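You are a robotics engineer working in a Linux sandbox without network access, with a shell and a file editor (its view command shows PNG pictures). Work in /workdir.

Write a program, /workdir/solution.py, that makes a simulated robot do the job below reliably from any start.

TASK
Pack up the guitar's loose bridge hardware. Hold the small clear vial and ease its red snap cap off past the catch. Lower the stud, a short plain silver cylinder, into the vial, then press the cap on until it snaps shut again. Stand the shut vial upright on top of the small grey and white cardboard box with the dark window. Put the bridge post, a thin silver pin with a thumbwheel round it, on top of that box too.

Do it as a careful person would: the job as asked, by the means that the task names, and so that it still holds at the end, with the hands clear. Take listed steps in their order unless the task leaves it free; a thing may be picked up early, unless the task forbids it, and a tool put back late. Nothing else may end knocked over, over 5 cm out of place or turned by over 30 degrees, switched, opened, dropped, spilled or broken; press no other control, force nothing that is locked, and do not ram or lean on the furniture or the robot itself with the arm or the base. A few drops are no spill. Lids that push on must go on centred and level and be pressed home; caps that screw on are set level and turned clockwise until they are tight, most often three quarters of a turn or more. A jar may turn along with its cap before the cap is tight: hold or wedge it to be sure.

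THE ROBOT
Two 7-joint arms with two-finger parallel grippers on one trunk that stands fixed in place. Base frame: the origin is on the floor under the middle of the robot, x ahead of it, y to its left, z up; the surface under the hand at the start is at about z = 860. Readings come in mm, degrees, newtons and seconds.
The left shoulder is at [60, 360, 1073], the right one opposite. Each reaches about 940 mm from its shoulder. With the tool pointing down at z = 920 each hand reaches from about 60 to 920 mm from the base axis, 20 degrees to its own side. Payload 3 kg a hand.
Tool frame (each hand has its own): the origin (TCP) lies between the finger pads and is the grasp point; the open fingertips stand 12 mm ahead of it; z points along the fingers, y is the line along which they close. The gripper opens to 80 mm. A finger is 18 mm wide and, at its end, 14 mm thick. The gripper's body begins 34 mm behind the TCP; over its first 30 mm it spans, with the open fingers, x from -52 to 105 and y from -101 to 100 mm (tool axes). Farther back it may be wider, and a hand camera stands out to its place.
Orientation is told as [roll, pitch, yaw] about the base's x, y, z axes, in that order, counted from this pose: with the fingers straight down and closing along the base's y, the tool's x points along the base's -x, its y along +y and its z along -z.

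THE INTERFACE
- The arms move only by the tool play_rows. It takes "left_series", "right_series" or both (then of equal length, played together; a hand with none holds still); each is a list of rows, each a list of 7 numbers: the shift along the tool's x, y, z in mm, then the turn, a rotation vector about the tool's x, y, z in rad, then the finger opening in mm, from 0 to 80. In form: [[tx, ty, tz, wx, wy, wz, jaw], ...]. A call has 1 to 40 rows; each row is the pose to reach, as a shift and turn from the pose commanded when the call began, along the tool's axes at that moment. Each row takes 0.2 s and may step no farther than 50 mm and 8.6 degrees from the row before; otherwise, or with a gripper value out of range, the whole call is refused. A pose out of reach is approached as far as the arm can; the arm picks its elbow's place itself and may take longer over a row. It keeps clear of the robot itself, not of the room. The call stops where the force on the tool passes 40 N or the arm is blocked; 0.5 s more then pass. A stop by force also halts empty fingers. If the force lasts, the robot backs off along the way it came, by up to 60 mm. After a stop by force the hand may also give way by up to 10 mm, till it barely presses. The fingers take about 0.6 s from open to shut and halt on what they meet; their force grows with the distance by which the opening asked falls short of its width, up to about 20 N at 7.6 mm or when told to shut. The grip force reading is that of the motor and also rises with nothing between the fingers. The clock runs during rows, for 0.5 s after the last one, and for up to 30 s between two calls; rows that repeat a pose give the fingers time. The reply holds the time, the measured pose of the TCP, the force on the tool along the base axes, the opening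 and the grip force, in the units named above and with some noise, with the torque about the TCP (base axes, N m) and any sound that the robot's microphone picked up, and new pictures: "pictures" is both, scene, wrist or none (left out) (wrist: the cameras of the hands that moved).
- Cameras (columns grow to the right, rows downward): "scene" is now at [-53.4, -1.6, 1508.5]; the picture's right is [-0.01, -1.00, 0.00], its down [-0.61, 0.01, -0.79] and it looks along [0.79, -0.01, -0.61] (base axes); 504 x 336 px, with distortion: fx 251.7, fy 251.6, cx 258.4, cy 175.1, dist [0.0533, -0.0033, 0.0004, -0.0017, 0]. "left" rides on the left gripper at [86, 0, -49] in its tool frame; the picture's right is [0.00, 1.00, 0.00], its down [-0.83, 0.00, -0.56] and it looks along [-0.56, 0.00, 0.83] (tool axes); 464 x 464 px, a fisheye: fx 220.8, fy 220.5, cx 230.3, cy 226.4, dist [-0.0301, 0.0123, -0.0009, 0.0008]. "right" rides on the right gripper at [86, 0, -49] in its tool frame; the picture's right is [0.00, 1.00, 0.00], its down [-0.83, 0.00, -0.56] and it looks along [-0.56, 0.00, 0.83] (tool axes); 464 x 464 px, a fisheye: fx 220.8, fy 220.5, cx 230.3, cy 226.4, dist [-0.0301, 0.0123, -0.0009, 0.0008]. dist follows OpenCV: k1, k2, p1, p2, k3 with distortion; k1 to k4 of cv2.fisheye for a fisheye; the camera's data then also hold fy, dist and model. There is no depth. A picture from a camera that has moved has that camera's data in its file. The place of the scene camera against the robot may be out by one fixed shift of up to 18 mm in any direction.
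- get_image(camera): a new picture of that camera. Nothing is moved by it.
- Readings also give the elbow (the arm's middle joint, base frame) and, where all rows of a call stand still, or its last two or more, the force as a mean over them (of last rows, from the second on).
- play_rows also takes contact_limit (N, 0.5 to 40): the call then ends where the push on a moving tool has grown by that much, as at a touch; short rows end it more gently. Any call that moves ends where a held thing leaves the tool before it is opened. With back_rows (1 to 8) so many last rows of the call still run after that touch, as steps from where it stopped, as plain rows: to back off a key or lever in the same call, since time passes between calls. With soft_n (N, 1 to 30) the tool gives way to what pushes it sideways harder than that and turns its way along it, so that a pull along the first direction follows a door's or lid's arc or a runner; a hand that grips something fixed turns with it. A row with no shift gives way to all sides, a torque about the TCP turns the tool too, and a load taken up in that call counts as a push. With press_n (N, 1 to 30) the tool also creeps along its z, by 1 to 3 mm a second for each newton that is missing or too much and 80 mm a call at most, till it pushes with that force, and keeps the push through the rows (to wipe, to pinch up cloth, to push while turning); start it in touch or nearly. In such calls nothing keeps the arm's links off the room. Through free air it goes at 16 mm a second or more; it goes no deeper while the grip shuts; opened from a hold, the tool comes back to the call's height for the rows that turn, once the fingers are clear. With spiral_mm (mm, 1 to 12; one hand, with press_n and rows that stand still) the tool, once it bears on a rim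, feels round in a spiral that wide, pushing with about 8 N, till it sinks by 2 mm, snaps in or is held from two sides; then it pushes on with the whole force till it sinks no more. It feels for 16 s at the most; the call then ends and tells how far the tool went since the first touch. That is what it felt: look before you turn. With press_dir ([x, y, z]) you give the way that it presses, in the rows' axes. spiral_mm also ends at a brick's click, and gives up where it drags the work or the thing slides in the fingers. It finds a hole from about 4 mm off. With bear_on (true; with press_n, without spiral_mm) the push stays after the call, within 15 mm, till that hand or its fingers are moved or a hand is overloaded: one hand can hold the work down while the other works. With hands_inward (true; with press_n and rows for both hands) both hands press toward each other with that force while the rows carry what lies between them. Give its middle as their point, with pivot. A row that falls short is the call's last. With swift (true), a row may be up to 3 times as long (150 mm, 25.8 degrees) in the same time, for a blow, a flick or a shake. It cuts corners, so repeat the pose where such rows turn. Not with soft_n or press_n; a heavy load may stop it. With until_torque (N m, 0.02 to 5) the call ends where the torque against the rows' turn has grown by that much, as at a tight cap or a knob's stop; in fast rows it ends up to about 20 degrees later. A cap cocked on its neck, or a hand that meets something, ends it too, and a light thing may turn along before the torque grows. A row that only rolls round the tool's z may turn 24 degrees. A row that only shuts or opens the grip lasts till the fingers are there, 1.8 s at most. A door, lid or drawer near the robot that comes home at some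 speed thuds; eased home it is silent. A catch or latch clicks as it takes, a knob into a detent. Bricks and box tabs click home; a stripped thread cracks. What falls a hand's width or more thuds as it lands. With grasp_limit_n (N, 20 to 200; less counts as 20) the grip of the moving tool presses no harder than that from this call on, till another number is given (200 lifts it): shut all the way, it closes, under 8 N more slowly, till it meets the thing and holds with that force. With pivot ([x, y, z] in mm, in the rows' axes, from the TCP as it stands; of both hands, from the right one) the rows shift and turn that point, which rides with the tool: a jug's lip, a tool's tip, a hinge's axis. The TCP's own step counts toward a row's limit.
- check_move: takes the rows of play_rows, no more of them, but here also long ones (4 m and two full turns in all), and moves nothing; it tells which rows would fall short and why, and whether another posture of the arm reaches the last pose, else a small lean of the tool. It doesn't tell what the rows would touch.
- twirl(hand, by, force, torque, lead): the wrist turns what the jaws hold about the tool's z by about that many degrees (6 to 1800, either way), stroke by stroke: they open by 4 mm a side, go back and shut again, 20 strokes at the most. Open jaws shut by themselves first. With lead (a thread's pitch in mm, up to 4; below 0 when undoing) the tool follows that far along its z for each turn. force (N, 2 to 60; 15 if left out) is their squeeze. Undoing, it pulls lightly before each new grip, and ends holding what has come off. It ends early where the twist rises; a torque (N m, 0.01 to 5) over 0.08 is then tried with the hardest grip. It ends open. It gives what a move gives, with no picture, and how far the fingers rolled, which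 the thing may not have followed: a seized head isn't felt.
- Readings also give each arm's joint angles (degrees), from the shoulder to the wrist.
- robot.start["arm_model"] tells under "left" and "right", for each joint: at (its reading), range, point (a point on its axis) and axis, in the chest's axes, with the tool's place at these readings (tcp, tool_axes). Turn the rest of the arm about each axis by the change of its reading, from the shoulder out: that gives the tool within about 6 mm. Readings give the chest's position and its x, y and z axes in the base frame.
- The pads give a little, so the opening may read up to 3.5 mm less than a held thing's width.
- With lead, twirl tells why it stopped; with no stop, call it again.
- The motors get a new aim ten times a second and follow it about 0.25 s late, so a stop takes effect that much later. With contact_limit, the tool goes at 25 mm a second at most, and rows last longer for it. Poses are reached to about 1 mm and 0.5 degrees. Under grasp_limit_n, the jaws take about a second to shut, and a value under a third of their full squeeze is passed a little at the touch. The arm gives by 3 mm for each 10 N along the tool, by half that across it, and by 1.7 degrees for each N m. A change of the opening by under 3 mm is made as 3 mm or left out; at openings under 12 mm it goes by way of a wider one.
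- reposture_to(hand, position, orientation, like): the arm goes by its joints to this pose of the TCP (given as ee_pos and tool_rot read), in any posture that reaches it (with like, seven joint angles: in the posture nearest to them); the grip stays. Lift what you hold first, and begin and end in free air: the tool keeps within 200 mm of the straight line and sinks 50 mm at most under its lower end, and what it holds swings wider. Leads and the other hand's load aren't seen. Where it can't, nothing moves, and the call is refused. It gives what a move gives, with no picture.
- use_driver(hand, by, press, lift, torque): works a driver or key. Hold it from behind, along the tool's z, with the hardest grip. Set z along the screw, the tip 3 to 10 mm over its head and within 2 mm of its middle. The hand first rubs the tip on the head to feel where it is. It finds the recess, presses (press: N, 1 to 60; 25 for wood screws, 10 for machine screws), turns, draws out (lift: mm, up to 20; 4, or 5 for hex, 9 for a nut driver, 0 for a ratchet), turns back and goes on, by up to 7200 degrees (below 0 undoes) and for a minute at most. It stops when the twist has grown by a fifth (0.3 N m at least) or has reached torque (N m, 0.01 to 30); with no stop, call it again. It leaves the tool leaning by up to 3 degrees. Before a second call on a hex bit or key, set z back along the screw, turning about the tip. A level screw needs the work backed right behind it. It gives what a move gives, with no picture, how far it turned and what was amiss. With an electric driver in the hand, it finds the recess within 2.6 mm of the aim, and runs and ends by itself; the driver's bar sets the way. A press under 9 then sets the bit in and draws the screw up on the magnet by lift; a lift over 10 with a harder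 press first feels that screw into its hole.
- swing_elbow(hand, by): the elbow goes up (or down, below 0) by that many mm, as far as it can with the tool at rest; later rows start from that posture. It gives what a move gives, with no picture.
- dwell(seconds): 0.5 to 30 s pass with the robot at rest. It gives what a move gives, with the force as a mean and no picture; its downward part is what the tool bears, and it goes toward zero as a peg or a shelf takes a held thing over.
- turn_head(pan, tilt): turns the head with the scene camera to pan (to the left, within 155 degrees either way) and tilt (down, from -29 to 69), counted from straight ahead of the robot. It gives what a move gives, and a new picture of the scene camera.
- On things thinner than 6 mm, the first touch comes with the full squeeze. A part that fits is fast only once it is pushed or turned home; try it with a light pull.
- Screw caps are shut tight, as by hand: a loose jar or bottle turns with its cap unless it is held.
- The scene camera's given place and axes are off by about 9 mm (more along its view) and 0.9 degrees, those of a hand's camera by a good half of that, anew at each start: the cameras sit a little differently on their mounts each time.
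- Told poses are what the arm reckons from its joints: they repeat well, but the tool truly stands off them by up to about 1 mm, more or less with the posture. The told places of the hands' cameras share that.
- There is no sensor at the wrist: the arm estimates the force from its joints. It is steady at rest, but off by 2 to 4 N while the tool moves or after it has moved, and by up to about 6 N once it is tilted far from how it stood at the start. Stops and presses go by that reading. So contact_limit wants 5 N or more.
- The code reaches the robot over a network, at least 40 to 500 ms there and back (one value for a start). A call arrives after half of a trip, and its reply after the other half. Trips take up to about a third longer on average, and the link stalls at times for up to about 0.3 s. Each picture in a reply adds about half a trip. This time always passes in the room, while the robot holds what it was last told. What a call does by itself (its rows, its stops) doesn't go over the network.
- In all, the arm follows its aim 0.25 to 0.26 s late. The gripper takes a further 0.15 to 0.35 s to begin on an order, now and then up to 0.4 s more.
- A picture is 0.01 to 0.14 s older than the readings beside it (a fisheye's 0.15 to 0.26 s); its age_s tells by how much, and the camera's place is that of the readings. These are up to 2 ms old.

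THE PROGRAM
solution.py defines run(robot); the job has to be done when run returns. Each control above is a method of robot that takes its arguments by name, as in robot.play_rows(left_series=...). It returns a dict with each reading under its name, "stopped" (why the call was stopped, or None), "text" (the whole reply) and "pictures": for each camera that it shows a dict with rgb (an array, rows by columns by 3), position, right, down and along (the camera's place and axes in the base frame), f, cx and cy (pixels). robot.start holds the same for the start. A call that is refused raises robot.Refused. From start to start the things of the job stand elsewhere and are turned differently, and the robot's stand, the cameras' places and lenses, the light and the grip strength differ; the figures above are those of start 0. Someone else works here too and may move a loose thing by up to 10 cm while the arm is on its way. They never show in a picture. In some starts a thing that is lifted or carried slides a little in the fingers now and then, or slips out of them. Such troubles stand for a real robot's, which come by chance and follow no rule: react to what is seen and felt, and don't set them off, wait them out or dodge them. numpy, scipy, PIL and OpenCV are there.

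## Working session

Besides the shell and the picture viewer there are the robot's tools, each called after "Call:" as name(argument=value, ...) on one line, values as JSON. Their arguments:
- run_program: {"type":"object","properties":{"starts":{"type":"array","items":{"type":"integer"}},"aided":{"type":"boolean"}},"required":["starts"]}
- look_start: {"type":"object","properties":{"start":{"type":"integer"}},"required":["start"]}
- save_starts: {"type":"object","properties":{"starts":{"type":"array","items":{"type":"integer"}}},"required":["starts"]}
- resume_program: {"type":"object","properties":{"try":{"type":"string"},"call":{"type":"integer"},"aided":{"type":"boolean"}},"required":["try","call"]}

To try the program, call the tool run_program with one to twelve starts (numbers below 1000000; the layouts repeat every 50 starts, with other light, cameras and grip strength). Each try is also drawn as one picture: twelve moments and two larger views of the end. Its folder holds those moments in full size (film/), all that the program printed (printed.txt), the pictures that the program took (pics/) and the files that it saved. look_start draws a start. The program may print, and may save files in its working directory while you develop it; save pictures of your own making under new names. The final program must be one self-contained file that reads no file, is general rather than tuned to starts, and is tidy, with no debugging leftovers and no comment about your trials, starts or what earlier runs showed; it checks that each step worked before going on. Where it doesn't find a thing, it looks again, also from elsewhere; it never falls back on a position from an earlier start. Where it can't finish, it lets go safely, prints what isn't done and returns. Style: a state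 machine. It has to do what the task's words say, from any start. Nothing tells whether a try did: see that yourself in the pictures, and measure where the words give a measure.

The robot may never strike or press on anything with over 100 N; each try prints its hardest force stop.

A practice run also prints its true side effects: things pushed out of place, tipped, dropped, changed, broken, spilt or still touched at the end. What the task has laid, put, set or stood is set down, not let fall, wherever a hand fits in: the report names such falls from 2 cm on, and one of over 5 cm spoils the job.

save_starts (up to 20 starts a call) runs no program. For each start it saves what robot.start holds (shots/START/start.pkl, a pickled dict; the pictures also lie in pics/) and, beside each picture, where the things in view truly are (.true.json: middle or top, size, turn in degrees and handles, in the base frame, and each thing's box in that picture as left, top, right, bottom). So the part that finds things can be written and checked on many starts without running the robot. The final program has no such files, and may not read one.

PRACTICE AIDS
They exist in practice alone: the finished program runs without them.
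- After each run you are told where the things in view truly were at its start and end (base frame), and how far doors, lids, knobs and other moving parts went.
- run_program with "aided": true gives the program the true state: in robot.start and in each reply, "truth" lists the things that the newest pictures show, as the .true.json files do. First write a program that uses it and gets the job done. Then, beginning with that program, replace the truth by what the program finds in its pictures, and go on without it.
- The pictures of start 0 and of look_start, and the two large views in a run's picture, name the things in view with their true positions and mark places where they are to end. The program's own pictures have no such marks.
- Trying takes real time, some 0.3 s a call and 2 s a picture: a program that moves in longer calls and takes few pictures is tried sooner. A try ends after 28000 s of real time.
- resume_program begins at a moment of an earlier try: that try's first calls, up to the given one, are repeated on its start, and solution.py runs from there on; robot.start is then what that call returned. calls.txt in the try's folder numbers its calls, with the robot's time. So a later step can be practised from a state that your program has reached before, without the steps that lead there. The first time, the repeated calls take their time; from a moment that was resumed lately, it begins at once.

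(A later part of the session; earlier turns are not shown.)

```bash
cd /workdir/dev; sed -n 1,420p sol.py
```

```text
"""Packs the guitar's bridge hardware: the stud into the vial, the vial and the post onto the box.

The left hand holds the vial as a vice while the right hand works the cap and the stud. A thing that
the right hand can't reach is brought over by the left and passed on by way of the bench. Things are
found in the hand cameras' pictures by their outlines. Lengths are in mm, angles in degrees.
"""
import math
import re
from collections import Counter, namedtuple

import cv2
import numpy as np
from scipy.spatial.transform import Rotation

UP = np.array([0.0, 0.0, 1.0])
BENCH = 860.0
BOX_HEIGHT, VIAL_HEIGHT, CAP_HEIGHT, STUD_HEIGHT = 33.0, 48.0, 12.0, 16.0

MOUNT = np.array([86.0, 0.0, -49.0])            # a hand camera's nominal place in the tool frame
PAD_SIDE, PAD_THICK, PAD_TIP = 9.0, 10.0, 8.4   # the corner of a finger pad that faces this camera
FINGER = 15.0                                   # the TCP's height over a surface that the fingertips just clear
REACH = 785.0                                   # from the shoulder, with the tool pointing down
CLEAR = BENCH + 75                              # a height that clears the things on the bench
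HOVER = CLEAR + 23                              # the height at which an empty hand passes over them

VICE = np.array([530.0, 170.0, BENCH + 145])    # where the left hand holds the vial
VICE_YAW = 90.0                                 # the right hand's yaw there: its camera faces the left hand
ENTRY = np.array([40.0, -125.0, 0.0])           # from the vice to where the right hand can rise beside it
SHARED = np.array([480.0, 90.0, BENCH])         # a part of the bench that both hands reach
TIP_YAW, TIP_FROM, TIP_TO = 180.0, 50.0, -35.0  # the yaw and the two tilts with which a fallen thing is stood up


# ---------------------------------------------------------------- geometry

def unit(vector):
    return vector / np.linalg.norm(vector, axis=-1, keepdims=True)


def heading(yaw, down=0.0):
    yaw, down = math.radians(yaw), math.radians(down)
    return np.array([math.cos(yaw) * math.cos(down), math.sin(yaw) * math.cos(down), -math.sin(down)])


def at_height(place, z):
    return np.array([place[0], place[1], z])


def apart(a, b):
    return math.hypot(a[0] - b[0], a[1] - b[1])


def orientation(yaw, tilt):
    """Tool axes: the camera trails the yaw, and a tilt above 0 swings the fingers to the camera's side."""
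    return Rotation.from_euler("ZY", [yaw, 180 + tilt], degrees=True).as_matrix()


def level_grid(centre, half, step):
    """Points of a level square round centre; columns run along x and rows along y."""
    ticks = np.arange(-round(half / step), round(half / step) + 1) * step
    x, y = np.meshgrid(centre[0] + ticks, centre[1] + ticks)
    return np.stack([x, y, np.full_like(x, centre[2])], -1)


def cylinder(axis, start, end, diameter):
    """Points on the two rims of a cylinder that runs from start to end along axis."""
    across = unit(np.cross(axis, [0.3, 0.5, 0.8]))
    angle = np.linspace(0, 2 * np.pi, 28, endpoint=False)[:, None]
    rim = diameter / 2 * (np.cos(angle) * across + np.sin(angle) * np.cross(axis, across))
    return np.vstack([rim + axis * start, rim + axis * end])


# ---------------------------------------------------------------- pictures

def blur(image, sigma):
    return cv2.GaussianBlur(image, (0, 0), sigma)


class View:
    """A picture of a hand camera, with the tool's pose and the camera's place on the tool."""

    def __init__(self, picture, tcp, tool, gap, mount):
        self.rgb = picture["rgb"].astype(np.float32)
        self.tcp, self.tool, self.gap, self.mount = tcp, tool, gap, mount
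        self.axes = np.column_stack([picture["right"], picture["down"], picture["along"]])
        self.focal = np.array([picture["f"], picture["fy"]])
        self.centre = np.array([picture["cx"], picture["cy"]])
        self.dist = picture["dist"]
        logs = np.log(self.rgb[40:290:3, 70:400:3] + 10)
        self.wood_warmth = max(np.percentile(logs[..., 0] - logs[..., 2], 65), 0.15)

    @property
    def eye(self):
        return self.tcp + self.tool @ self.mount

    def project(self, points):
        local = (points - self.eye) @ self.axes
        radius = np.hypot(local[..., 0], local[..., 1]) + 1e-9
        angle = np.arctan2(radius, local[..., 2])
        bent = angle * np.polyval([*self.dist[::-1], 1], angle * angle)
        return local[..., :2] * (bent / radius)[..., None] * self.focal + self.centre

    def sample(self, points):
        """The picture's colours at a grid of points in the room."""
        return cv2.remap(self.rgb, self.project(points).astype(np.float32), None, cv2.INTER_LINEAR)

    def sees(self, points):
        """Which points lie inside the fisheye's circle and beyond the hand's own fingers."""
        ray = (points - self.eye) @ self.tool
        inside = np.linalg.norm(self.project(points) - self.centre, axis=-1) < 222
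        return inside & (ray[..., 2] > -0.86 * ray[..., 0])

    def in_line(self, point, z):
        """The point at height z that shows at the same place in the picture as the given one."""
        return self.eye + (point - self.eye) * (z - self.eye[2]) / (point[2] - self.eye[2])


def mount_from_fingers(views):
    """The camera's true place on the tool, from where the corners of the two dark pads show."""
    step = 0.2
    y, z = np.meshgrid(np.arange(-12, 34, step), np.arange(-22, 30, step))
    flank_rows, pad_columns, finger_columns, slack = (round(mm / step) for mm in (13, 8, 5, 1.5))
    scores = []
    for side in (-1, 1):
        score = 0
        for view in views:
            local = np.stack([np.full_like(y, PAD_SIDE), side * (view.gap / 2 + y), z], -1)
            light = np.log(view.sample(view.tcp + local @ view.tool.T).mean(-1) + 30)
            along, across = np.tanh(np.gradient(blur(light, 2), step))
            flank = cv2.blur(across, (1, flank_rows), anchor=(0, flank_rows - 1))
            pad_end = cv2.blur(along, (pad_columns, 1), anchor=(pad_columns - 1, 0))
            finger_end = cv2.blur(abs(along), (finger_columns, 1), anchor=(0, 0))
            score = score + np.maximum(flank, 0) * np.maximum(pad_end + 0.5 * finger_end, 0)
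        scores.append(blur(score, 1))
    tip = z[np.argmax(scores[0].max(1) * scores[1].max(1)), 0]
    corners = [np.argmax(score * (abs(z - tip) <= slack * step)) for score in scores]
    ys, zs, half = y.flat[corners], z.flat[corners], views[0].gap / 2
    scale = (half + PAD_THICK) / (half + ys.mean())
    seen = np.array([PAD_SIDE, (ys[1] - ys[0]) / 2, zs.mean()])
    return np.array([PAD_SIDE, 0, PAD_TIP]) + (views[0].mount - seen) * scale


# A cue turns a level cut of a picture into three layers: a tone that marks the thing, and its edges.

def edges(layers, step, full):
    """Strength and direction of edges, as the cosine and the sine of twice their angle."""
    dy, dx = np.gradient(np.atleast_3d(blur(layers, 0.45 / step)), step, axis=(0, 1))
    power = (dx * dx + dy * dy).sum(-1) + 1e-9
    gain = np.tanh(np.sqrt(power) / full) / power
    return (dx * dx - dy * dy).sum(-1) * gain, (2 * dx * dy).sum(-1) * gain


def light_and_hue(rgb):
    logs = np.log(rgb + 10)
    return np.dstack([logs.mean(-1), logs[..., 2] - logs[..., 0]])


def metal_cue(rgb, step):
    """Bare metal is greyer than the wood round it, or darker without the deeper hue of a stain."""
    ground = cv2.medianBlur(rgb.astype(np.uint8), int(20 / step) * 2 + 1).astype(np.float32)
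    change = light_and_hue(blur(rgb, 0.5 / step)) - light_and_hue(ground)
    tone = np.tanh((change[..., 1] + 0.5 * np.maximum(-change[..., 0], 0)) / 0.25)
    return np.dstack([tone, *edges(light_and_hue(rgb), step, 0.1)])


def redness(rgb):
    """From 0 to 1: red, also where a highlight turns it pink."""
    return np.tanh(np.maximum(red_excess(rgb) - 0.1, 0) / 0.3)


def red_excess(rgb):
    return (rgb[..., 0] + rgb[..., 2] - 2 * rgb[..., 1]) / (rgb[..., 0] + 15)


def red_cue(rgb, step):
    return np.dstack([redness(rgb), *edges(red_excess(rgb), step, 0.2)])


def print_cue(rgb, step):
    layers = light_and_hue(rgb)
    return np.dstack([np.tanh(2 * (layers[..., 0] - np.median(layers[..., 0]))), *edges(layers, step, 0.2 / step)])


def clutter(view, rgb, step):
    """From 0 on bare wood, stained or shaded, to 1 on what has another colour or sharp detail."""
    red, green, blue = cv2.split(np.log(blur(rgb, 1 / step) + 10))
    pale = (0.7 - (red - blue) / view.wood_warmth) / 0.25
    tinted = (abs(red + blue - 2 * green) - 0.2) / 0.1
    detail = (abs(red - blur(red, 4 / step)) - 0.06) / 0.08
    return np.clip(np.maximum.reduce([pale, tinted, detail]), 0, 1)


def change(before, after, grid, step):
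    """From 0 to 1: how far the later of two pictures from one pose departs from the earlier, shadows aside."""
    old, new = (np.log(blur(view.sample(grid), 0.7) + 15) for view in (before, after))
    new -= blur(np.clip(new - old, -0.3, 0.3), 14 / step)
    beside = np.ones((3, 3))
    excess = np.maximum(new - cv2.dilate(old, beside), cv2.erode(old, beside) - new).max(-1)
    return np.clip((excess - 0.04) / 0.12, 0, 1)


def part_stencil(parts, eye, step, half):
    """The cue expected of a thing made of convex parts, seen from eye, on the level of its origin."""
    size = 2 * round(half / step) + 1
    body, whole = np.zeros((2, size, size), np.float32)
    for points, weight in parts:
        flat = eye[:2] + (points - eye)[:, :2] * (eye[2] / (eye[2] - points[:, 2]))[:, None]
        hull = cv2.convexHull(np.round((flat / step + size // 2) * 3 + 1).astype(np.int32))
        fine = cv2.fillConvexPoly(np.zeros((size * 3, size * 3), np.float32), hull, 1.0)
        mask = cv2.resize(fine, (size, size), interpolation=cv2.INTER_AREA)
        body, whole = np.maximum(body, mask * weight), np.maximum(whole, mask)
    ring = np.maximum(np.minimum(4 * blur(whole, 3 / step), 1) - 2 * blur(whole, 0.5 / step), 0)
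    cos, sin = edges(body, step, 2.0)
    length = np.hypot(cos, sin).sum()
    return np.dstack([body / body.sum() - ring / ring.sum(), cos / length, sin / length]) / 2


def box_stencil(yaw, step, half):
    """The cue expected of the box's top: a white half and a grey half, with the window across them."""
    def inside(distance):
        return np.clip(distance / step + 0.5, 0, 1)

    grid = level_grid(np.zeros(3), half, step)
    along, across = grid @ heading(yaw), grid @ heading(yaw + 90)
    top = inside(63 - abs(along)) * inside(30 - abs(across))
    window = inside(35.5 - abs(along - 1)) * inside(16.5 - abs(across - 1.8))
    white = top * inside(across - 1) * (1 - window)
    dark = top - white
    cos, sin = edges(white - 0.7 * (dark + window), step, 1 / step)
    length = np.hypot(cos, sin).sum()
    return np.dstack([0.15 * (white / white.sum() - dark / dark.sum()), cos / length, sin / length])


def best_fit(view, around, reach, step, cue, stencils):
    """The score, the place and the index of the stencil that fits best within reach of a point."""
    border = len(stencils[0]) // 2
    grid = level_grid(around, reach + border * step, step)
    layers = cue(view.sample(grid), step).astype(np.float32)
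    scores = np.array([cv2.matchTemplate(layers, s.astype(np.float32), cv2.TM_CCORR) for s in stencils])
    index, row, column = np.unravel_index(np.argmax(scores), scores.shape)
    return scores[index, row, column], grid[row + border, column + border], index


def fit_at(view, cue, parts, place):
    """How well a thing made of those parts fits the picture at just that place."""
    return best_fit(view, place, 0, 0.5, cue, [part_stencil(parts, view.eye - place, 0.5, 28)])[0]


# ---------------------------------------------------------------- the things

# A way in which a thing can rest: the heights over the support of its origin, of its top and of the TCP
# that grips it, and its parts for each yaw.
Rest = namedtuple("Rest", "name height top grip shapes")
# thinnest is the least gap at which the fingers hold it, least the score from which a close look counts as it.
Kind = namedtuple("Kind", "name cue width length thinnest least rests")
# sure tells that the thing was made out on the bare bench, rather than on or among others.
Sighting = namedtuple("Sighting", "kind rest place yaw score view sure")
Grasp = namedtuple("Grasp", "yaw tilt shift opening")


def post_parts(axis):
    return [(cylinder(axis, -1.75, 1.75, 15.3), 0.45), (cylinder(axis, 1.75, 5.3, 7.0), 1.0),
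            (cylinder(axis, 5.3, 17.5, 3.7), 1.0)]


def cap_parts(axis):
    return [(cylinder(axis, -6, 6, 24.4), 1.0)]


def stud_parts(axis):
    return [(cylinder(axis, -8, 8, 13.6), 1.0)]


def stud_top_parts():
    return [(cylinder(UP, -0.5, 0, 13.6), 1.0), (cylinder(UP, -STUD_HEIGHT, 0, 13.6), 0.25)]


def tube_parts(axis):
    return [(cylinder(axis, -18, 18, 23), 1.0)]


def lying(height, top, parts, period, droop=0.0):
    return Rest("lying", height, top, FINGER, {yaw: parts(heading(yaw, droop)) for yaw in range(0, period, 10)})


def upright(height, top, grip, parts):
    return Rest("upright", height, top, grip, {0: parts})


VIAL = Kind("vial", red_cue, 24, VIAL_HEIGHT, 19, 0.45, [
    upright(VIAL_HEIGHT - 6, VIAL_HEIGHT, VIAL_HEIGHT - CAP_HEIGHT + FINGER, cap_parts(UP)),
    lying(12, 22, cap_parts, 180)])
OPEN_VIAL = Kind("open vial", metal_cue, 23, 36, 19, 0.4, [
    upright(18, 36, 40, tube_parts(UP)), lying(11.5, 21, tube_parts, 180)])
CAP = Kind("cap", red_cue, 24, CAP_HEIGHT, 8, 0.45, [
    upright(6, CAP_HEIGHT, FINGER, cap_parts(UP)), lying(12, 22, cap_parts, 180)])
STUD = Kind("stud", metal_cue, 14, STUD_HEIGHT, 10, 0.38, [
    upright(STUD_HEIGHT, STUD_HEIGHT, FINGER + 4, stud_top_parts()), lying(7, 14, stud_parts, 180)])
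POST = Kind("post", metal_cue, 15, 19, 2, 0.33, [
    lying(7.9, 12, post_parts, 360, 18), upright(1.75, 8, FINGER + 1.5, post_parts(UP))])
UPTURNED = CAP.rests[0]._replace(name="upturned")


def identify(view, kind, near, reach=10.0, rests=None, top=None):
    """How and where the thing rests if it is what shows near that point: on the bench, or with its top that high."""
    sightings = []
    for rest in rests or kind.rests:
        around = view.in_line(near, (BENCH if top is None else top - rest.top) + rest.height)
        yaws, step = list(rest.shapes), 0.5
        half = 1.3 * max(np.linalg.norm(points, axis=1).max() for points, _ in rest.shapes[yaws[0]]) + 6
        stencils = [part_stencil(rest.shapes[yaw], view.eye - around, step, half) for yaw in yaws]
        score, place, index = best_fit(view, around, reach, step, kind.cue, stencils)
        sightings.append(Sighting(kind, rest, place, yaws[index], score, view, top is None))
    best = max(sightings, key=lambda sighting: sighting.score)
    if kind is VIAL and best.rest.name == "lying":
        return best._replace(yaw=vial_yaw(view, best.place))
    if kind is CAP and best.rest.name == "upright" and is_hollow(view, best.place + 6 * UP):
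        return best._replace(rest=UPTURNED)
    return best


def with_height(sighting, views):
    """The sighting, moved along its line of sight to where pictures from other places show the thing best."""
    def fit(place):
        return sum(fit_at(view, sighting.kind.cue, parts, place) * unit(view.eye - place)[2] ** 4
                   for view in views if view.sees(place))

    parts, z = sighting.rest.shapes[sighting.yaw], sighting.place[2]
    heights = np.maximum(np.arange(z - 10, z + 16), BENCH + sighting.rest.height)
    return sighting._replace(place=max((sighting.view.in_line(sighting.place, z) for z in heights), key=fit))


def vial_yaw(view, cap):
    """The way from the bottom of a lying vial to its cap."""
    step, yaws = 1.0, np.arange(0, 360, 3)
    grid = level_grid(cap, 60, step)
    warmth = -light_and_hue(view.sample(grid))[..., 1]

    def body_warmth(yaw):
        along, across = (grid - cap) @ heading(yaw), (grid - cap) @ heading(yaw + 90)
        return warmth[(along < -14) & (along > -42) & (abs(across) < 11)].mean()

    return min(yaws, key=body_warmth)


def is_hollow(view, top):
    """Whether a cap, seen from above, shows a bright rim with a dark groove inside it."""
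    radii = np.arange(8, 12.1, 0.25)
    spokes = np.array([top + np.outer(radii, heading(yaw)) for yaw in range(0, 360, 10)])
    red = view.sample(spokes)[..., 0] + 10
    return np.median(red[:, radii >= 10.5].max(1) / red[:, radii <= 10.5].min(1)) > 1.25


def likely_spots(view, kind, centre, half):
    """Places where the thing's cue stands out as a small patch on plain wood, the clearest first."""
    step, outer = 1.25, kind.width / 2 + 20
    grid = level_grid(at_height(centre, BENCH + kind.rests[0].height), half + outer, step)
    far = np.linalg.norm(level_grid(np.zeros(3), outer, step), axis=-1)
    ring = ((far > kind.width / 2 + 8) & (far < outer)).astype(np.float32)
    rgb = view.sample(grid)
    tone = np.maximum(kind.cue(rgb, step)[..., 0], 0)
    score = blur(tone, kind.width / 4 / step) - cv2.filter2D(tone + clutter(view, rgb, step), -1, ring / ring.sum())
    usable = view.sees(grid) & (abs(grid - centre)[..., :2].max(-1) <= half)
    score = (score * np.sqrt(unit(view.eye - grid)[..., 2])).astype(np.float32)
    peaks = (score == cv2.dilate(score, np.ones((17, 17)))) & (score > 0.15) & usable
    return [(score[row, column], grid[row, column])
            for row, column in sorted(np.argwhere(peaks), key=lambda peak: -score[tuple(peak)])]


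def shade(sighting):
    """How much darker than the ground round it the thing's darkest parts are; a stain has none to speak of."""
    grid = level_grid(sighting.place, sighting.kind.width / 2 + 15, 0.5)
    beyond = np.linalg.norm(grid - sighting.place, axis=-1) - sighting.kind.width / 2
    light = np.log(sighting.view.sample(grid).mean(-1) + 10)
    return np.median(light[beyond > 8]) - np.percentile(light[beyond < 2], 5)


def likely_sightings(view, kind, centre, half, decoys):
    """Sightings with their ranks, which tell how well they fit and how clearly they stand out; the best first."""
    ranked = []
    for clearness, spot in likely_spots(view, kind, centre, half)[:6]:
        sighting = identify(view, kind, spot)
        doubt = max(0.33 - shade(sighting), 0) + 0.15 * sum(apart(decoy, spot) < 15 for decoy in decoys)
        ranked.append((clearness + sighting.score - doubt, sighting))
    return sorted(ranked, key=lambda pair: -pair[0])


def changed_places(befores, afters, kind):
    """Points in the room where something new shows in pairs of pictures from several poses, with their scores."""
    step, layers = 2.0, []
    grids = [level_grid([620, 0, z], 460, step)[:, 90:-60] for z in np.arange(BENCH + 8, CLEAR + 10, 5)]
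    for grid in grids:
        total, weights = 0, 0.3
        for before, after in zip(befores, afters):
            weight = after.sees(grid) * unit(after.eye - grids[0])[..., 2] ** 3
            rgb = after.sample(grid)
            red = redness(rgb)
            marked = red if kind.cue is red_cue else clutter(after, rgb, step) * (1 - red)
            total, weights = total + weight * marked * change(before, after, grid, step), weights + weight
        layers.append(blur(total / weights, kind.width / 4 / step) * (1 - (grid[0, 0, 2] - BENCH) / 300))
    score, level = np.max(layers, 0), np.argmax(layers, 0)
    peaks = np.argwhere((score == cv2.dilate(score, np.ones((19, 19)))) & (score > 0.15))
    return [(score[row, column], grids[level[row, column]][row, column]) for row, column in peaks]


def changed_way(befores, afters, place, start, end):
    """The yaw along which most has changed between those two distances from the place."""
    grid = level_grid(place, end + 15, 1.0)
    changed = sum(change(before, after, grid, 1.0) * unit(after.eye - place)[2] ** 4
                  for before, after in zip(befores, afters) if after.sees(place))

    def share(yaw):
        along, across = (grid - place) @ heading(yaw), (grid - place) @ heading(yaw + 90)
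        return np.mean(changed * ((along > start) & (along < end) & (abs(across) < end / 4)))

    return max(range(0, 360, 5), key=share)


def middle_of(sighting):
    """The point over which the thing is gripped."""
    lying_vial = sighting.kind is VIAL and sighting.rest.name == "lying"
```

```bash
cd /workdir/dev; sed -n 420,880p sol.py
```

```text
    lying_vial = sighting.kind is VIAL and sighting.rest.name == "lying"
    return sighting.place - 19 * lying_vial * heading(sighting.yaw)


def crowding(sighting, grasps):
    """For each grasp, how much other than bare bench lies under the fingers and, counting less, under the hand."""
    step, centre = 1.5, middle_of(sighting) - sighting.rest.height * UP
    grid = level_grid(centre, 120, step)
    taken = clutter(sighting.view, sighting.view.sample(grid), step) * sighting.view.sees(grid)
    costs = []
    for grasp in grasps:
        along = (grid - centre) @ heading(grasp.yaw) - grasp.shift
        across = abs((grid - centre) @ heading(grasp.yaw + 90))
        fingers = (abs(along) < 12) & (abs(across - grasp.opening / 2 - 8) < 10)
        costs.append(taken[fingers].mean() + 0.2 * taken[(along < 50) & (along > -105) & (across < 100)].mean())
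    return np.array(costs)


def is_alone(sighting):
    """Whether there is bare bench all round the thing."""
    step, centre = 1.5, at_height(middle_of(sighting), BENCH)
    grid = level_grid(centre, 60, step)
    beyond = np.linalg.norm(grid - centre, axis=-1) - max(sighting.kind.width, sighting.kind.length) / 2
    return clutter(sighting.view, sighting.view.sample(grid), step)[(beyond > 8) & (beyond < 22)].mean() < 0.15


def alike(grasp, other):
    """From 0 to 1: how nearly two grasps put the fingers in the same places."""
    turn = math.sin(math.radians(grasp.yaw - other.yaw))
    shift = grasp.shift * heading(grasp.yaw) - other.shift * heading(other.yaw)
    return 0.5 * math.exp(-(turn / 0.35) ** 2 - (np.linalg.norm(shift) / 5) ** 2)


def stud_shows(empty, view, cap_top):
    """Whether something fills the stud's place in the vial, against a picture of the empty vial from the same pose."""
    centre = cap_top - (VIAL_HEIGHT - STUD_HEIGHT / 2 - 2) * UP
    grid = level_grid(centre, 20, 0.5)
    return change(empty, view, grid, 0.5)[np.linalg.norm(grid - centre, axis=-1) < 9].mean() > 0.12


def locate_box(view, around, reach):
    """The middle of the box's top and the yaw of its long side, or None."""
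    place, yaws = at_height(around, BENCH + BOX_HEIGHT), np.arange(0, 360, 6.0)
    for step in (2.5, 1.0):
        stencils = [box_stencil(yaw, step, 75) for yaw in yaws]
        score, place, index = best_fit(view, place, reach, step, print_cue, stencils)
        yaw, yaws, reach = yaws[index], yaws[index] + np.arange(-5, 6), 6
    return (place, yaw) if score > 0.5 else None


def free_spot(view, wanted, limit_y):
    """The place short of limit_y with bare bench all round it that lies nearest to the wanted one."""
    step = 2.0
    grid = level_grid(wanted, 170, step)
    bare = (clutter(view, view.sample(grid), step) < 0.5) & view.sees(grid)
    room = cv2.distanceTransform(np.pad(bare, 1).astype(np.uint8), cv2.DIST_L2, 5)[1:-1, 1:-1] * step
    merit = np.minimum(room, 60) - 0.25 * np.linalg.norm(grid - wanted, axis=-1) - 1000 * (grid[..., 1] > limit_y)
    return grid[np.unravel_index(np.argmax(merit), merit.shape)]


def cap_top_under(view, axis_place):
    """The height of the top of a cap that stands on the upright line through that place, or None."""
    score, top = max((fit_at(view, red_cue, cap_parts(UP), at_height(axis_place, z - 6)), z)
                     for z in np.arange(axis_place[2] - 12, axis_place[2] + 12, 0.5))
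    return top if score > 0.35 else None


# ---------------------------------------------------------------- the robot

class Setback(Exception):
    """A step didn't work; the argument says how."""


class Link:
    """The robot's controls, with the newest readings and the sounds heard since the list was last cleared."""

    def __init__(self, robot):
        self.robot, self.readings, self.sounds = robot, dict(robot.start), []

    def call(self, control, **arguments):
        try:
            reply = getattr(self.robot, control)(**arguments)
        except self.robot.Refused as refusal:
            raise Setback(f"{control} was refused: {refusal}") from None
        self.readings.update(reply)
        self.sounds += re.findall(r"heard: (.*)", reply["text"])
        return reply

    def has_heard(self, sound):
        return any(sound in line for line in self.sounds)


class Hand:
    """One arm. Its pose is a place, a yaw that is counted through whole turns, and a tilt."""

    def __init__(self, link, name):
        self.link, self.name = link, name
        self.side = 1 if name == "left" else -1
        self.shoulder = np.array([60.0, 360.0 * self.side])
        self.mount, self.jaw = MOUNT, self.gap
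        self.holds, self.hang = None, 0.0   # the kind of thing in the fingers, and how far it reaches below the TCP
        self.yaw = self.tilt = 0.0
        self.read_angles()

    @property
    def tcp(self):
        return np.array(self.link.readings[self.name + "_ee_pos"], float)

    @property
    def tool(self):
        turn = Rotation.from_euler("xyz", self.link.readings[self.name + "_tool_rot"], degrees=True)
        return turn.as_matrix() @ orientation(0, 0)

    @property
    def gap(self):
        return self.link.readings[self.name + "_finger_gap"]

    @property
    def push(self):
        """The upward force on the tool."""
        return self.link.readings[self.name + "_wrist_force"][2]

    @property
    def slipped(self):
        return self.holds is not None and self.gap < self.holds.thinnest - 1

    def read_angles(self):
        tool = self.tool
        self.yaw += (math.degrees(math.atan2(-tool[0, 1], tool[1, 1])) - self.yaw + 180) % 360 - 180
        self.tilt = math.degrees(math.atan2(-tool[:, 2] @ heading(self.yaw), -tool[2, 2]))

    def bearing(self, place):
        return math.degrees(math.atan2(place[1] - self.shoulder[1], place[0] - self.shoulder[0]))

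    def reaches(self, place, margin=0.0):
        return apart(place, self.shoulder) < REACH - margin

    def lean(self, place):
        """The outward tilt that it takes to reach the place."""
        return float(np.clip((apart(place, self.shoulder) - REACH) / 4, 0, 40))

    def yaws(self, place, yaw, period, wanted=None):
        """The yaws, a period apart, that the wrist can take there, the nearest to the wanted or present one first."""
        options = yaw % period + np.arange(-360, 360, period)
        turns = self.side * (options - self.bearing(place))
        wanted = self.yaw if wanted is None else wanted
        return sorted(options[(turns > -197) & (turns < 107)], key=lambda option: abs(option - wanted))

    def play(self, rows, **options):
        """Plays the rows and tells whether they ended at a touch; any other stop is a setback."""
        series = [[float(value) for value in (*row, self.jaw)] for row in rows]
        stopped = self.link.call("play_rows", **{self.name + "_series": series}, **options)["stopped"]
        if self.slipped or "left the tool" in (stopped or ""):
            self.link.call("dwell", seconds=1.5)
            if self.slipped:
                raise Setback(f"the {self.holds.name} slipped out of the {self.name} hand")
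        elif stopped and "contact_limit" not in options:
            raise Setback(f"the {self.name} hand was stopped: {stopped}")
        return bool(stopped)

    def move(self, place=None, yaw=None, tilt=None, jaw=None, step=None):
        """Goes straight to the pose; what is left out stays as it is."""
        goal = np.array([*(self.tcp if place is None else place),
                         self.yaw if yaw is None else yaw, self.tilt if tilt is None else tilt])
        self.jaw = self.jaw if jaw is None else jaw
        step = step or (14 if self.holds else 40)
        while True:
            start, tool = np.array([*self.tcp, self.yaw, self.tilt]), self.tool
            way = goal - start
            count = math.ceil(max(np.linalg.norm(way[:3]) / step, np.linalg.norm(way[3:]) / 7, 1))
            poses = [start + way * min(k / count, 1) for k in range(1, min(count + 1, 40) + 1)]
            rows = [[*(pose[:3] - start[:3]) @ tool,
                     *Rotation.from_matrix(tool.T @ orientation(*pose[3:])).as_rotvec()] for pose in poses]
            try:
                stopped = self.play(rows)
                self.yaw, self.tilt = poses[-1][3:]
            finally:
                self.read_angles()
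            if stopped:
                continue
            if np.linalg.norm(self.tcp - poses[-1][:3]) > 8 or abs([self.yaw, self.tilt] - poses[-1][3:]).max() > 4:
                raise Setback(f"the {self.name} hand fell short of {goal.round()}")
            if count <= 40:
                return

    def settle(self, place):
        """Moves to the place, and makes up in damped steps for what the arm misses it by."""
        for _ in range(4):
            miss = place - self.tcp
            if np.linalg.norm(miss) > 0.6:
                self.move(self.tcp + miss * (1 if np.linalg.norm(miss) > 2 else 0.6), step=15)

    def lift(self, by, step=15.0, **options):
        """Moves straight up, or down; tells whether it ended at a touch."""
        count = min(math.ceil(abs(by) / step) or 1, 40)
        return self.play([[*(UP * by * k / count) @ self.tool, 0, 0, 0] for k in range(1, count + 1)], **options)

    def sink_to(self, z, step=5.0, limit=7.0):
        """Feels its way down to that height; tells the height of a touch, if there was one, and backs off from it."""
        if self.tcp[2] < z + 1 or not self.lift(z - self.tcp[2], step, contact_limit=limit):
            return None
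        height = self.tcp[2]
        self.lift(1.8, 2)
        return height

    def lower_onto(self, z, early, late):
        """Sinks to a touch that is expected at height z, slowly over the last stretch."""
        return self.sink_to(z + early) or self.sink_to(z - late, 1, 5)

    def set_jaw(self, jaw):
        self.jaw = jaw
        self.play([[0] * 6] * 3)

    def grip(self, kind, hang):
        """Shuts the fingers and tells whether the gap is that of the thing; if not, they open again."""
        opening = self.jaw
        self.set_jaw(0)
        if kind.thinnest < self.gap < min(math.hypot(kind.width, kind.length) + 2, opening - 3):
            self.holds, self.hang = kind, hang
        else:
            self.set_jaw(opening)
        return self.holds is kind

    def release(self, by=12.0):
        self.holds = None
        self.set_jaw(self.gap + by)

    def swing(self, place, yaw, tilt):
        """Carries a load to the place on a bow round the shoulder, which keeps it off the near side of the bench."""
        if apart(self.tcp, place) > 250:
            near, far = sorted(apart(point, self.shoulder) for point in (self.tcp, place))
            out = min(far, (near + far) / 2 + 50) * heading(self.bearing((self.tcp + place) / 2))
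            self.move(at_height(self.shoulder, place[2]) + out, (self.yaw + yaw) / 2)
        self.move(place, yaw, tilt)

    def travel(self, place, yaw, tilt=0.0, jaw=None):
        """Goes to the place or, where that is among the things on the bench, to just over them."""
        clear = CLEAR + self.hang if self.holds else HOVER
        goal = at_height(place, max(place[2], clear))
        far = self.holds and apart(place, self.tcp) > 100
        if self.tcp[2] < clear - 3 or far:
            self.move(at_height(self.tcp, clear))
        if far:
            self.swing(at_height(place, clear), yaw, tilt)
        if not far or goal[2] > clear:
            self.move(goal, yaw, tilt, jaw)

    def look(self):
        picture = self.link.call("get_image", camera=self.name)["pictures"][self.name]
        return View(picture, self.tcp, self.tool, self.gap, self.mount)

    def look_down_on(self, place, height, yaw=None):
        """A picture from over the place, with the TCP at that height over the bench."""
        def stand(option):
            return at_height(place, BENCH + height) + 70 * heading(option)

        def fits(option):
            there = stand(option)
            return (option in self.yaws(there, option, 15) and self.reaches(there, 0.2 * height)
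                    and apart(there, self.shoulder) > 270)

        wanted = self.yaw if yaw is None else yaw
        best = next(filter(fits, self.yaws(place, wanted, 15, wanted)), None)
        if best is not None:
            self.travel(stand(best), best)
        else:
            bearing = self.bearing(place)
            farthest = at_height(self.shoulder, BENCH + height) + REACH * heading(bearing)
            self.travel(farthest, bearing - 180 * self.side, 25)
        return self.look()

    def sweep(self):
        """Pictures from the same poses each time, on two bows that cover the ways along which loads are carried."""
        views = []
        for out, bearings in ((690, range(0, 56, 11)), (530, range(55, 24, -15))):
            for bearing in bearings:
                self.travel(at_height(self.shoulder, BENCH + 150) + out * heading(bearing), bearing + 180, 0, 80)
                views.append(self.look())
        return views

    def calibrate(self, centre):
        """Finds the camera's place on the tool, with different ground behind the fingers each time."""
        views = []
        for shift, yaw in ((0, 0), (40, 25), (0, 50)):
            self.move(centre + shift * heading(0), -self.side * yaw, 0, 80)
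            views.append(self.look())
        mount = mount_from_fingers(views)
        if np.linalg.norm(mount - MOUNT) > 18:
            raise Setback(f"the {self.name} camera doesn't show the fingers where they should be")
        self.mount = mount


# ---------------------------------------------------------------- the job

class Job:
    """The state machine: each state does one step, checks it and returns the next state."""

    SETBACKS = 10               # in a row, with nothing gripped in between
    VISITS = 40                 # of any one state
    AIMS = (0.0, 2.5, -2.5)     # tried in turn over the vial, along the line on which no finger centres it

    def __init__(self, robot):
        self.link = Link(robot)
        self.left, self.right = Hand(self.link, "left"), Hand(self.link, "right")
        self.opened = self.vial_set = self.post_set = False
        self.packed = False     # whether the stud is in the vial; None while that is in doubt
        self.places = {}        # where each thing was last seen, put down or lost
        self.lost = set()       # the things that have fallen and not been gripped since
        self.failed = []        # the grasps that have failed since the last good one
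        self.decoys = []        # the places where a thing has seemed to be since then, but wasn't
        self.setbacks = 0       # how many there have been since then
        self.misses = Counter()  # how often the stud and the cap have missed the vial
        self.baseline = None    # a sweep from before anything was moved
        self.box = None         # the middle of its top and its yaw
        self.cap_offset = None  # while the vial is in the vice: the top of its cap, from the left hand's TCP
        self.empty_vial = None  # the left camera's picture from just before the stud went in
        self.sighting = None    # of the thing that is being taken
        self.carrier = None     # the hand that is bringing it to the shared spot
        self.turn = 0.0         # that hand's yaw less the thing's

    def run(self):
        state, visits = self.prepare, Counter()
        while state:
            visits[state.__name__] += 1
            if self.setbacks > self.SETBACKS or (visits[state.__name__] > self.VISITS and state != self.recover):
                return self.give_up()
            try:
                state = state()
            except Setback as setback:
                print(f"{state.__name__}: {setback}")
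                self.setbacks += 1
                state = self.recover
        print("The job is done.")

    # -- finding

    def make_way_for(self, hand, place):
        """Takes the other hand aside, unless it is the vice and far enough from the place."""
        other = self.left if hand is self.right else self.right
        aside = np.array([440, 600 * other.side, BENCH + 220])
        if other is self.left and self.cap_offset is not None:
            if apart(other.tcp, place) < 330 and apart(other.tcp, VICE) < 200:
                other.move(VICE + [0, 330, 0])
        elif apart(other.tcp, aside) > 20:
            other.travel(aside, 0.0)

    def hand_for(self, place):
        """The right hand, unless the place is far to the left and the left hand is free."""
        far = place[1] > SHARED[1] and not self.right.reaches(place, 40)
        hand = self.left if far and self.cap_offset is None else self.right
        self.make_way_for(hand, place)
        return hand

    def lose(self, kind, near):
        self.places[kind.name] = at_height(near, BENCH)
        self.lost.add(kind.name)

    def find(self, kind, home, half):
        """Looks where the thing last was, at what has changed, and then from several sides round its home."""
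        known = self.places.get(kind.name)
        sighting = known is not None and kind.name not in self.lost and self.close_look(kind, known)
        if known is not None:
            sighting = sighting or self.search_changes(kind, known) or self.survey(kind, known, half)
        for centre in [home, home + [-50, -130, 0], home + [-50, 130, 0], home + [90, 90, 0], SHARED + [60, 220, 0]]:
            sighting = sighting or self.survey(kind, centre, half)
        if not sighting:
            self.decoys = []
            raise Setback(f"the {kind.name} isn't to be seen")
        self.places[kind.name] = sighting.place
        return sighting

    def survey(self, kind, centre, half):
        """One picture of the bench round centre, and a close look at the likeliest things in it."""
        view = self.hand_for(centre).look_down_on(centre, 120 + 0.45 * half)
        for rank, guess in likely_sightings(view, kind, centre, half, self.decoys)[:2]:
            sighting = rank > 0.65 - 0.02 * self.setbacks and self.close_look(kind, guess.place)
            if sighting:
                return sighting
        return None

    def close_look(self, kind, place):
        """Confirms a guess from straight above, following the thing if it has moved."""
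        for _ in range(3):
            hand = self.hand_for(place)
            if not hand.reaches(place, -130):
                return None
            view = hand.look_down_on(place, 98 + 15 * (kind is VIAL))
            found = [(rank - apart(sighting.place, place) / 250, sighting)
                     for rank, sighting in likely_sightings(view, kind, place, 120, self.decoys)
                     if min(sighting.score, rank - 0.55) > kind.least - 0.02 * self.setbacks]
            if not found:
                return None
            sighting = max(found, key=lambda pair: pair[0])[1]
            if apart(sighting.place, place) < 30:
                return sighting
            place = sighting.place
        return None

    def search_changes(self, kind, fell_at):
        """Finds a fallen thing, also on or among others, as what is new since the first sweep."""
        self.make_way_for(self.right, VICE)
        pairs = self.baseline, self.right.sweep()
        others = [place for name, place in self.places.items() if name != kind.name and name not in self.lost]
        changes = [(score - apart(place, fell_at) / 1500, place) for score, place in changed_places(*pairs, kind)
                   if all(apart(place, other) > 20 + (place[2] - BENCH) / 3 + other[2] - BENCH for other in others)]
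        merit, place = max(changes, key=lambda pair: pair[0], default=(-1, None))
        if merit < 0.25 - 0.04 * self.setbacks:
            return None
        view = self.hand_for(place).look_down_on(place, place[2] - BENCH + 85)
        sighting = identify(view, kind, place, 6)
        on_bench = abs(place[2] - BENCH - sighting.rest.top) < 12
        if on_bench and sighting.score > kind.least and is_alone(sighting):
            return sighting
        rises = range(-4, 17, 4) if kind.cue is red_cue else [0]
        sighting = max((identify(view, kind, place, 4, top=place[2] + rise) for rise in rises), key=lambda s: s.score)
        if kind is VIAL:
            return sighting._replace(yaw=changed_way(*pairs, sighting.place, 12, 42) + 180)
        if sighting.score < 0.7 * kind.least:
            return sighting._replace(place=at_height(place, sighting.place[2]))
        return with_height(sighting, pairs[1])

    def spot_box(self, view, around, reach):
        """Notes the box if the picture shows it, with that yaw along it which the right wrist can take."""
        box = locate_box(view, around, reach)
        if box:
            self.box = box[0], self.right.yaws(*box, 180, self.box[1] if self.box else -90)[0]
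        return bool(box)

    def find_box(self, height, yaw):
        right = self.right
        centre = self.box[0] if self.box else at_height(right.shoulder + [660, 110], BENCH)
        for shift, rise in ((0, 0), (0, 50), (120, 50), (-120, 50)):
            over = centre + shift * heading(90)
            if self.spot_box(right.look_down_on(over, height + rise, yaw), over, 250):
                return
        raise Setback("the box isn't to be seen")

    # -- handling

    def take(self, kind, home, half, then):
        """Finds the thing and takes it with the right hand, or goes to the state that makes this possible."""
        right = self.right
        sighting = self.sighting = self.find(kind, home, half)
        rest, place = sighting.rest, sighting.place
        if not sighting.sure or self.hand_for(place) is self.left or right.lean(place) > 14:
            return self.bring_round
        if rest.name != "upright" and kind is not POST:
            askew = rest is not UPTURNED and (sighting.yaw - TIP_YAW + 15) % (360 if kind is VIAL else 180) > 30
            return self.bring_round if askew or apart(place, SHARED) > 80 else self.tip_up
        if self.pick(right, sighting, self.grasps(right, sighting)).shift and kind is not POST:
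            self.carrier, self.turn = right, 0.0
            return self.set_aside
        return then

    def grasps(self, hand, sighting):
        """Ways to take a thing: first those with room for the fingers, across it and unlike the ones that failed."""
        kind, place, lies = sighting.kind, sighting.place, sighting.rest.name == "lying"
        outward, tilt = hand.bearing(place) - 188 * hand.side, hand.lean(place)
        wanted = outward if tilt or kind is STUD else sighting.yaw + 180 if lies else hand.yaw
        grasps, costs = [], []
        for yaw in hand.yaws(place, sighting.yaw if lies else wanted, 15):
```

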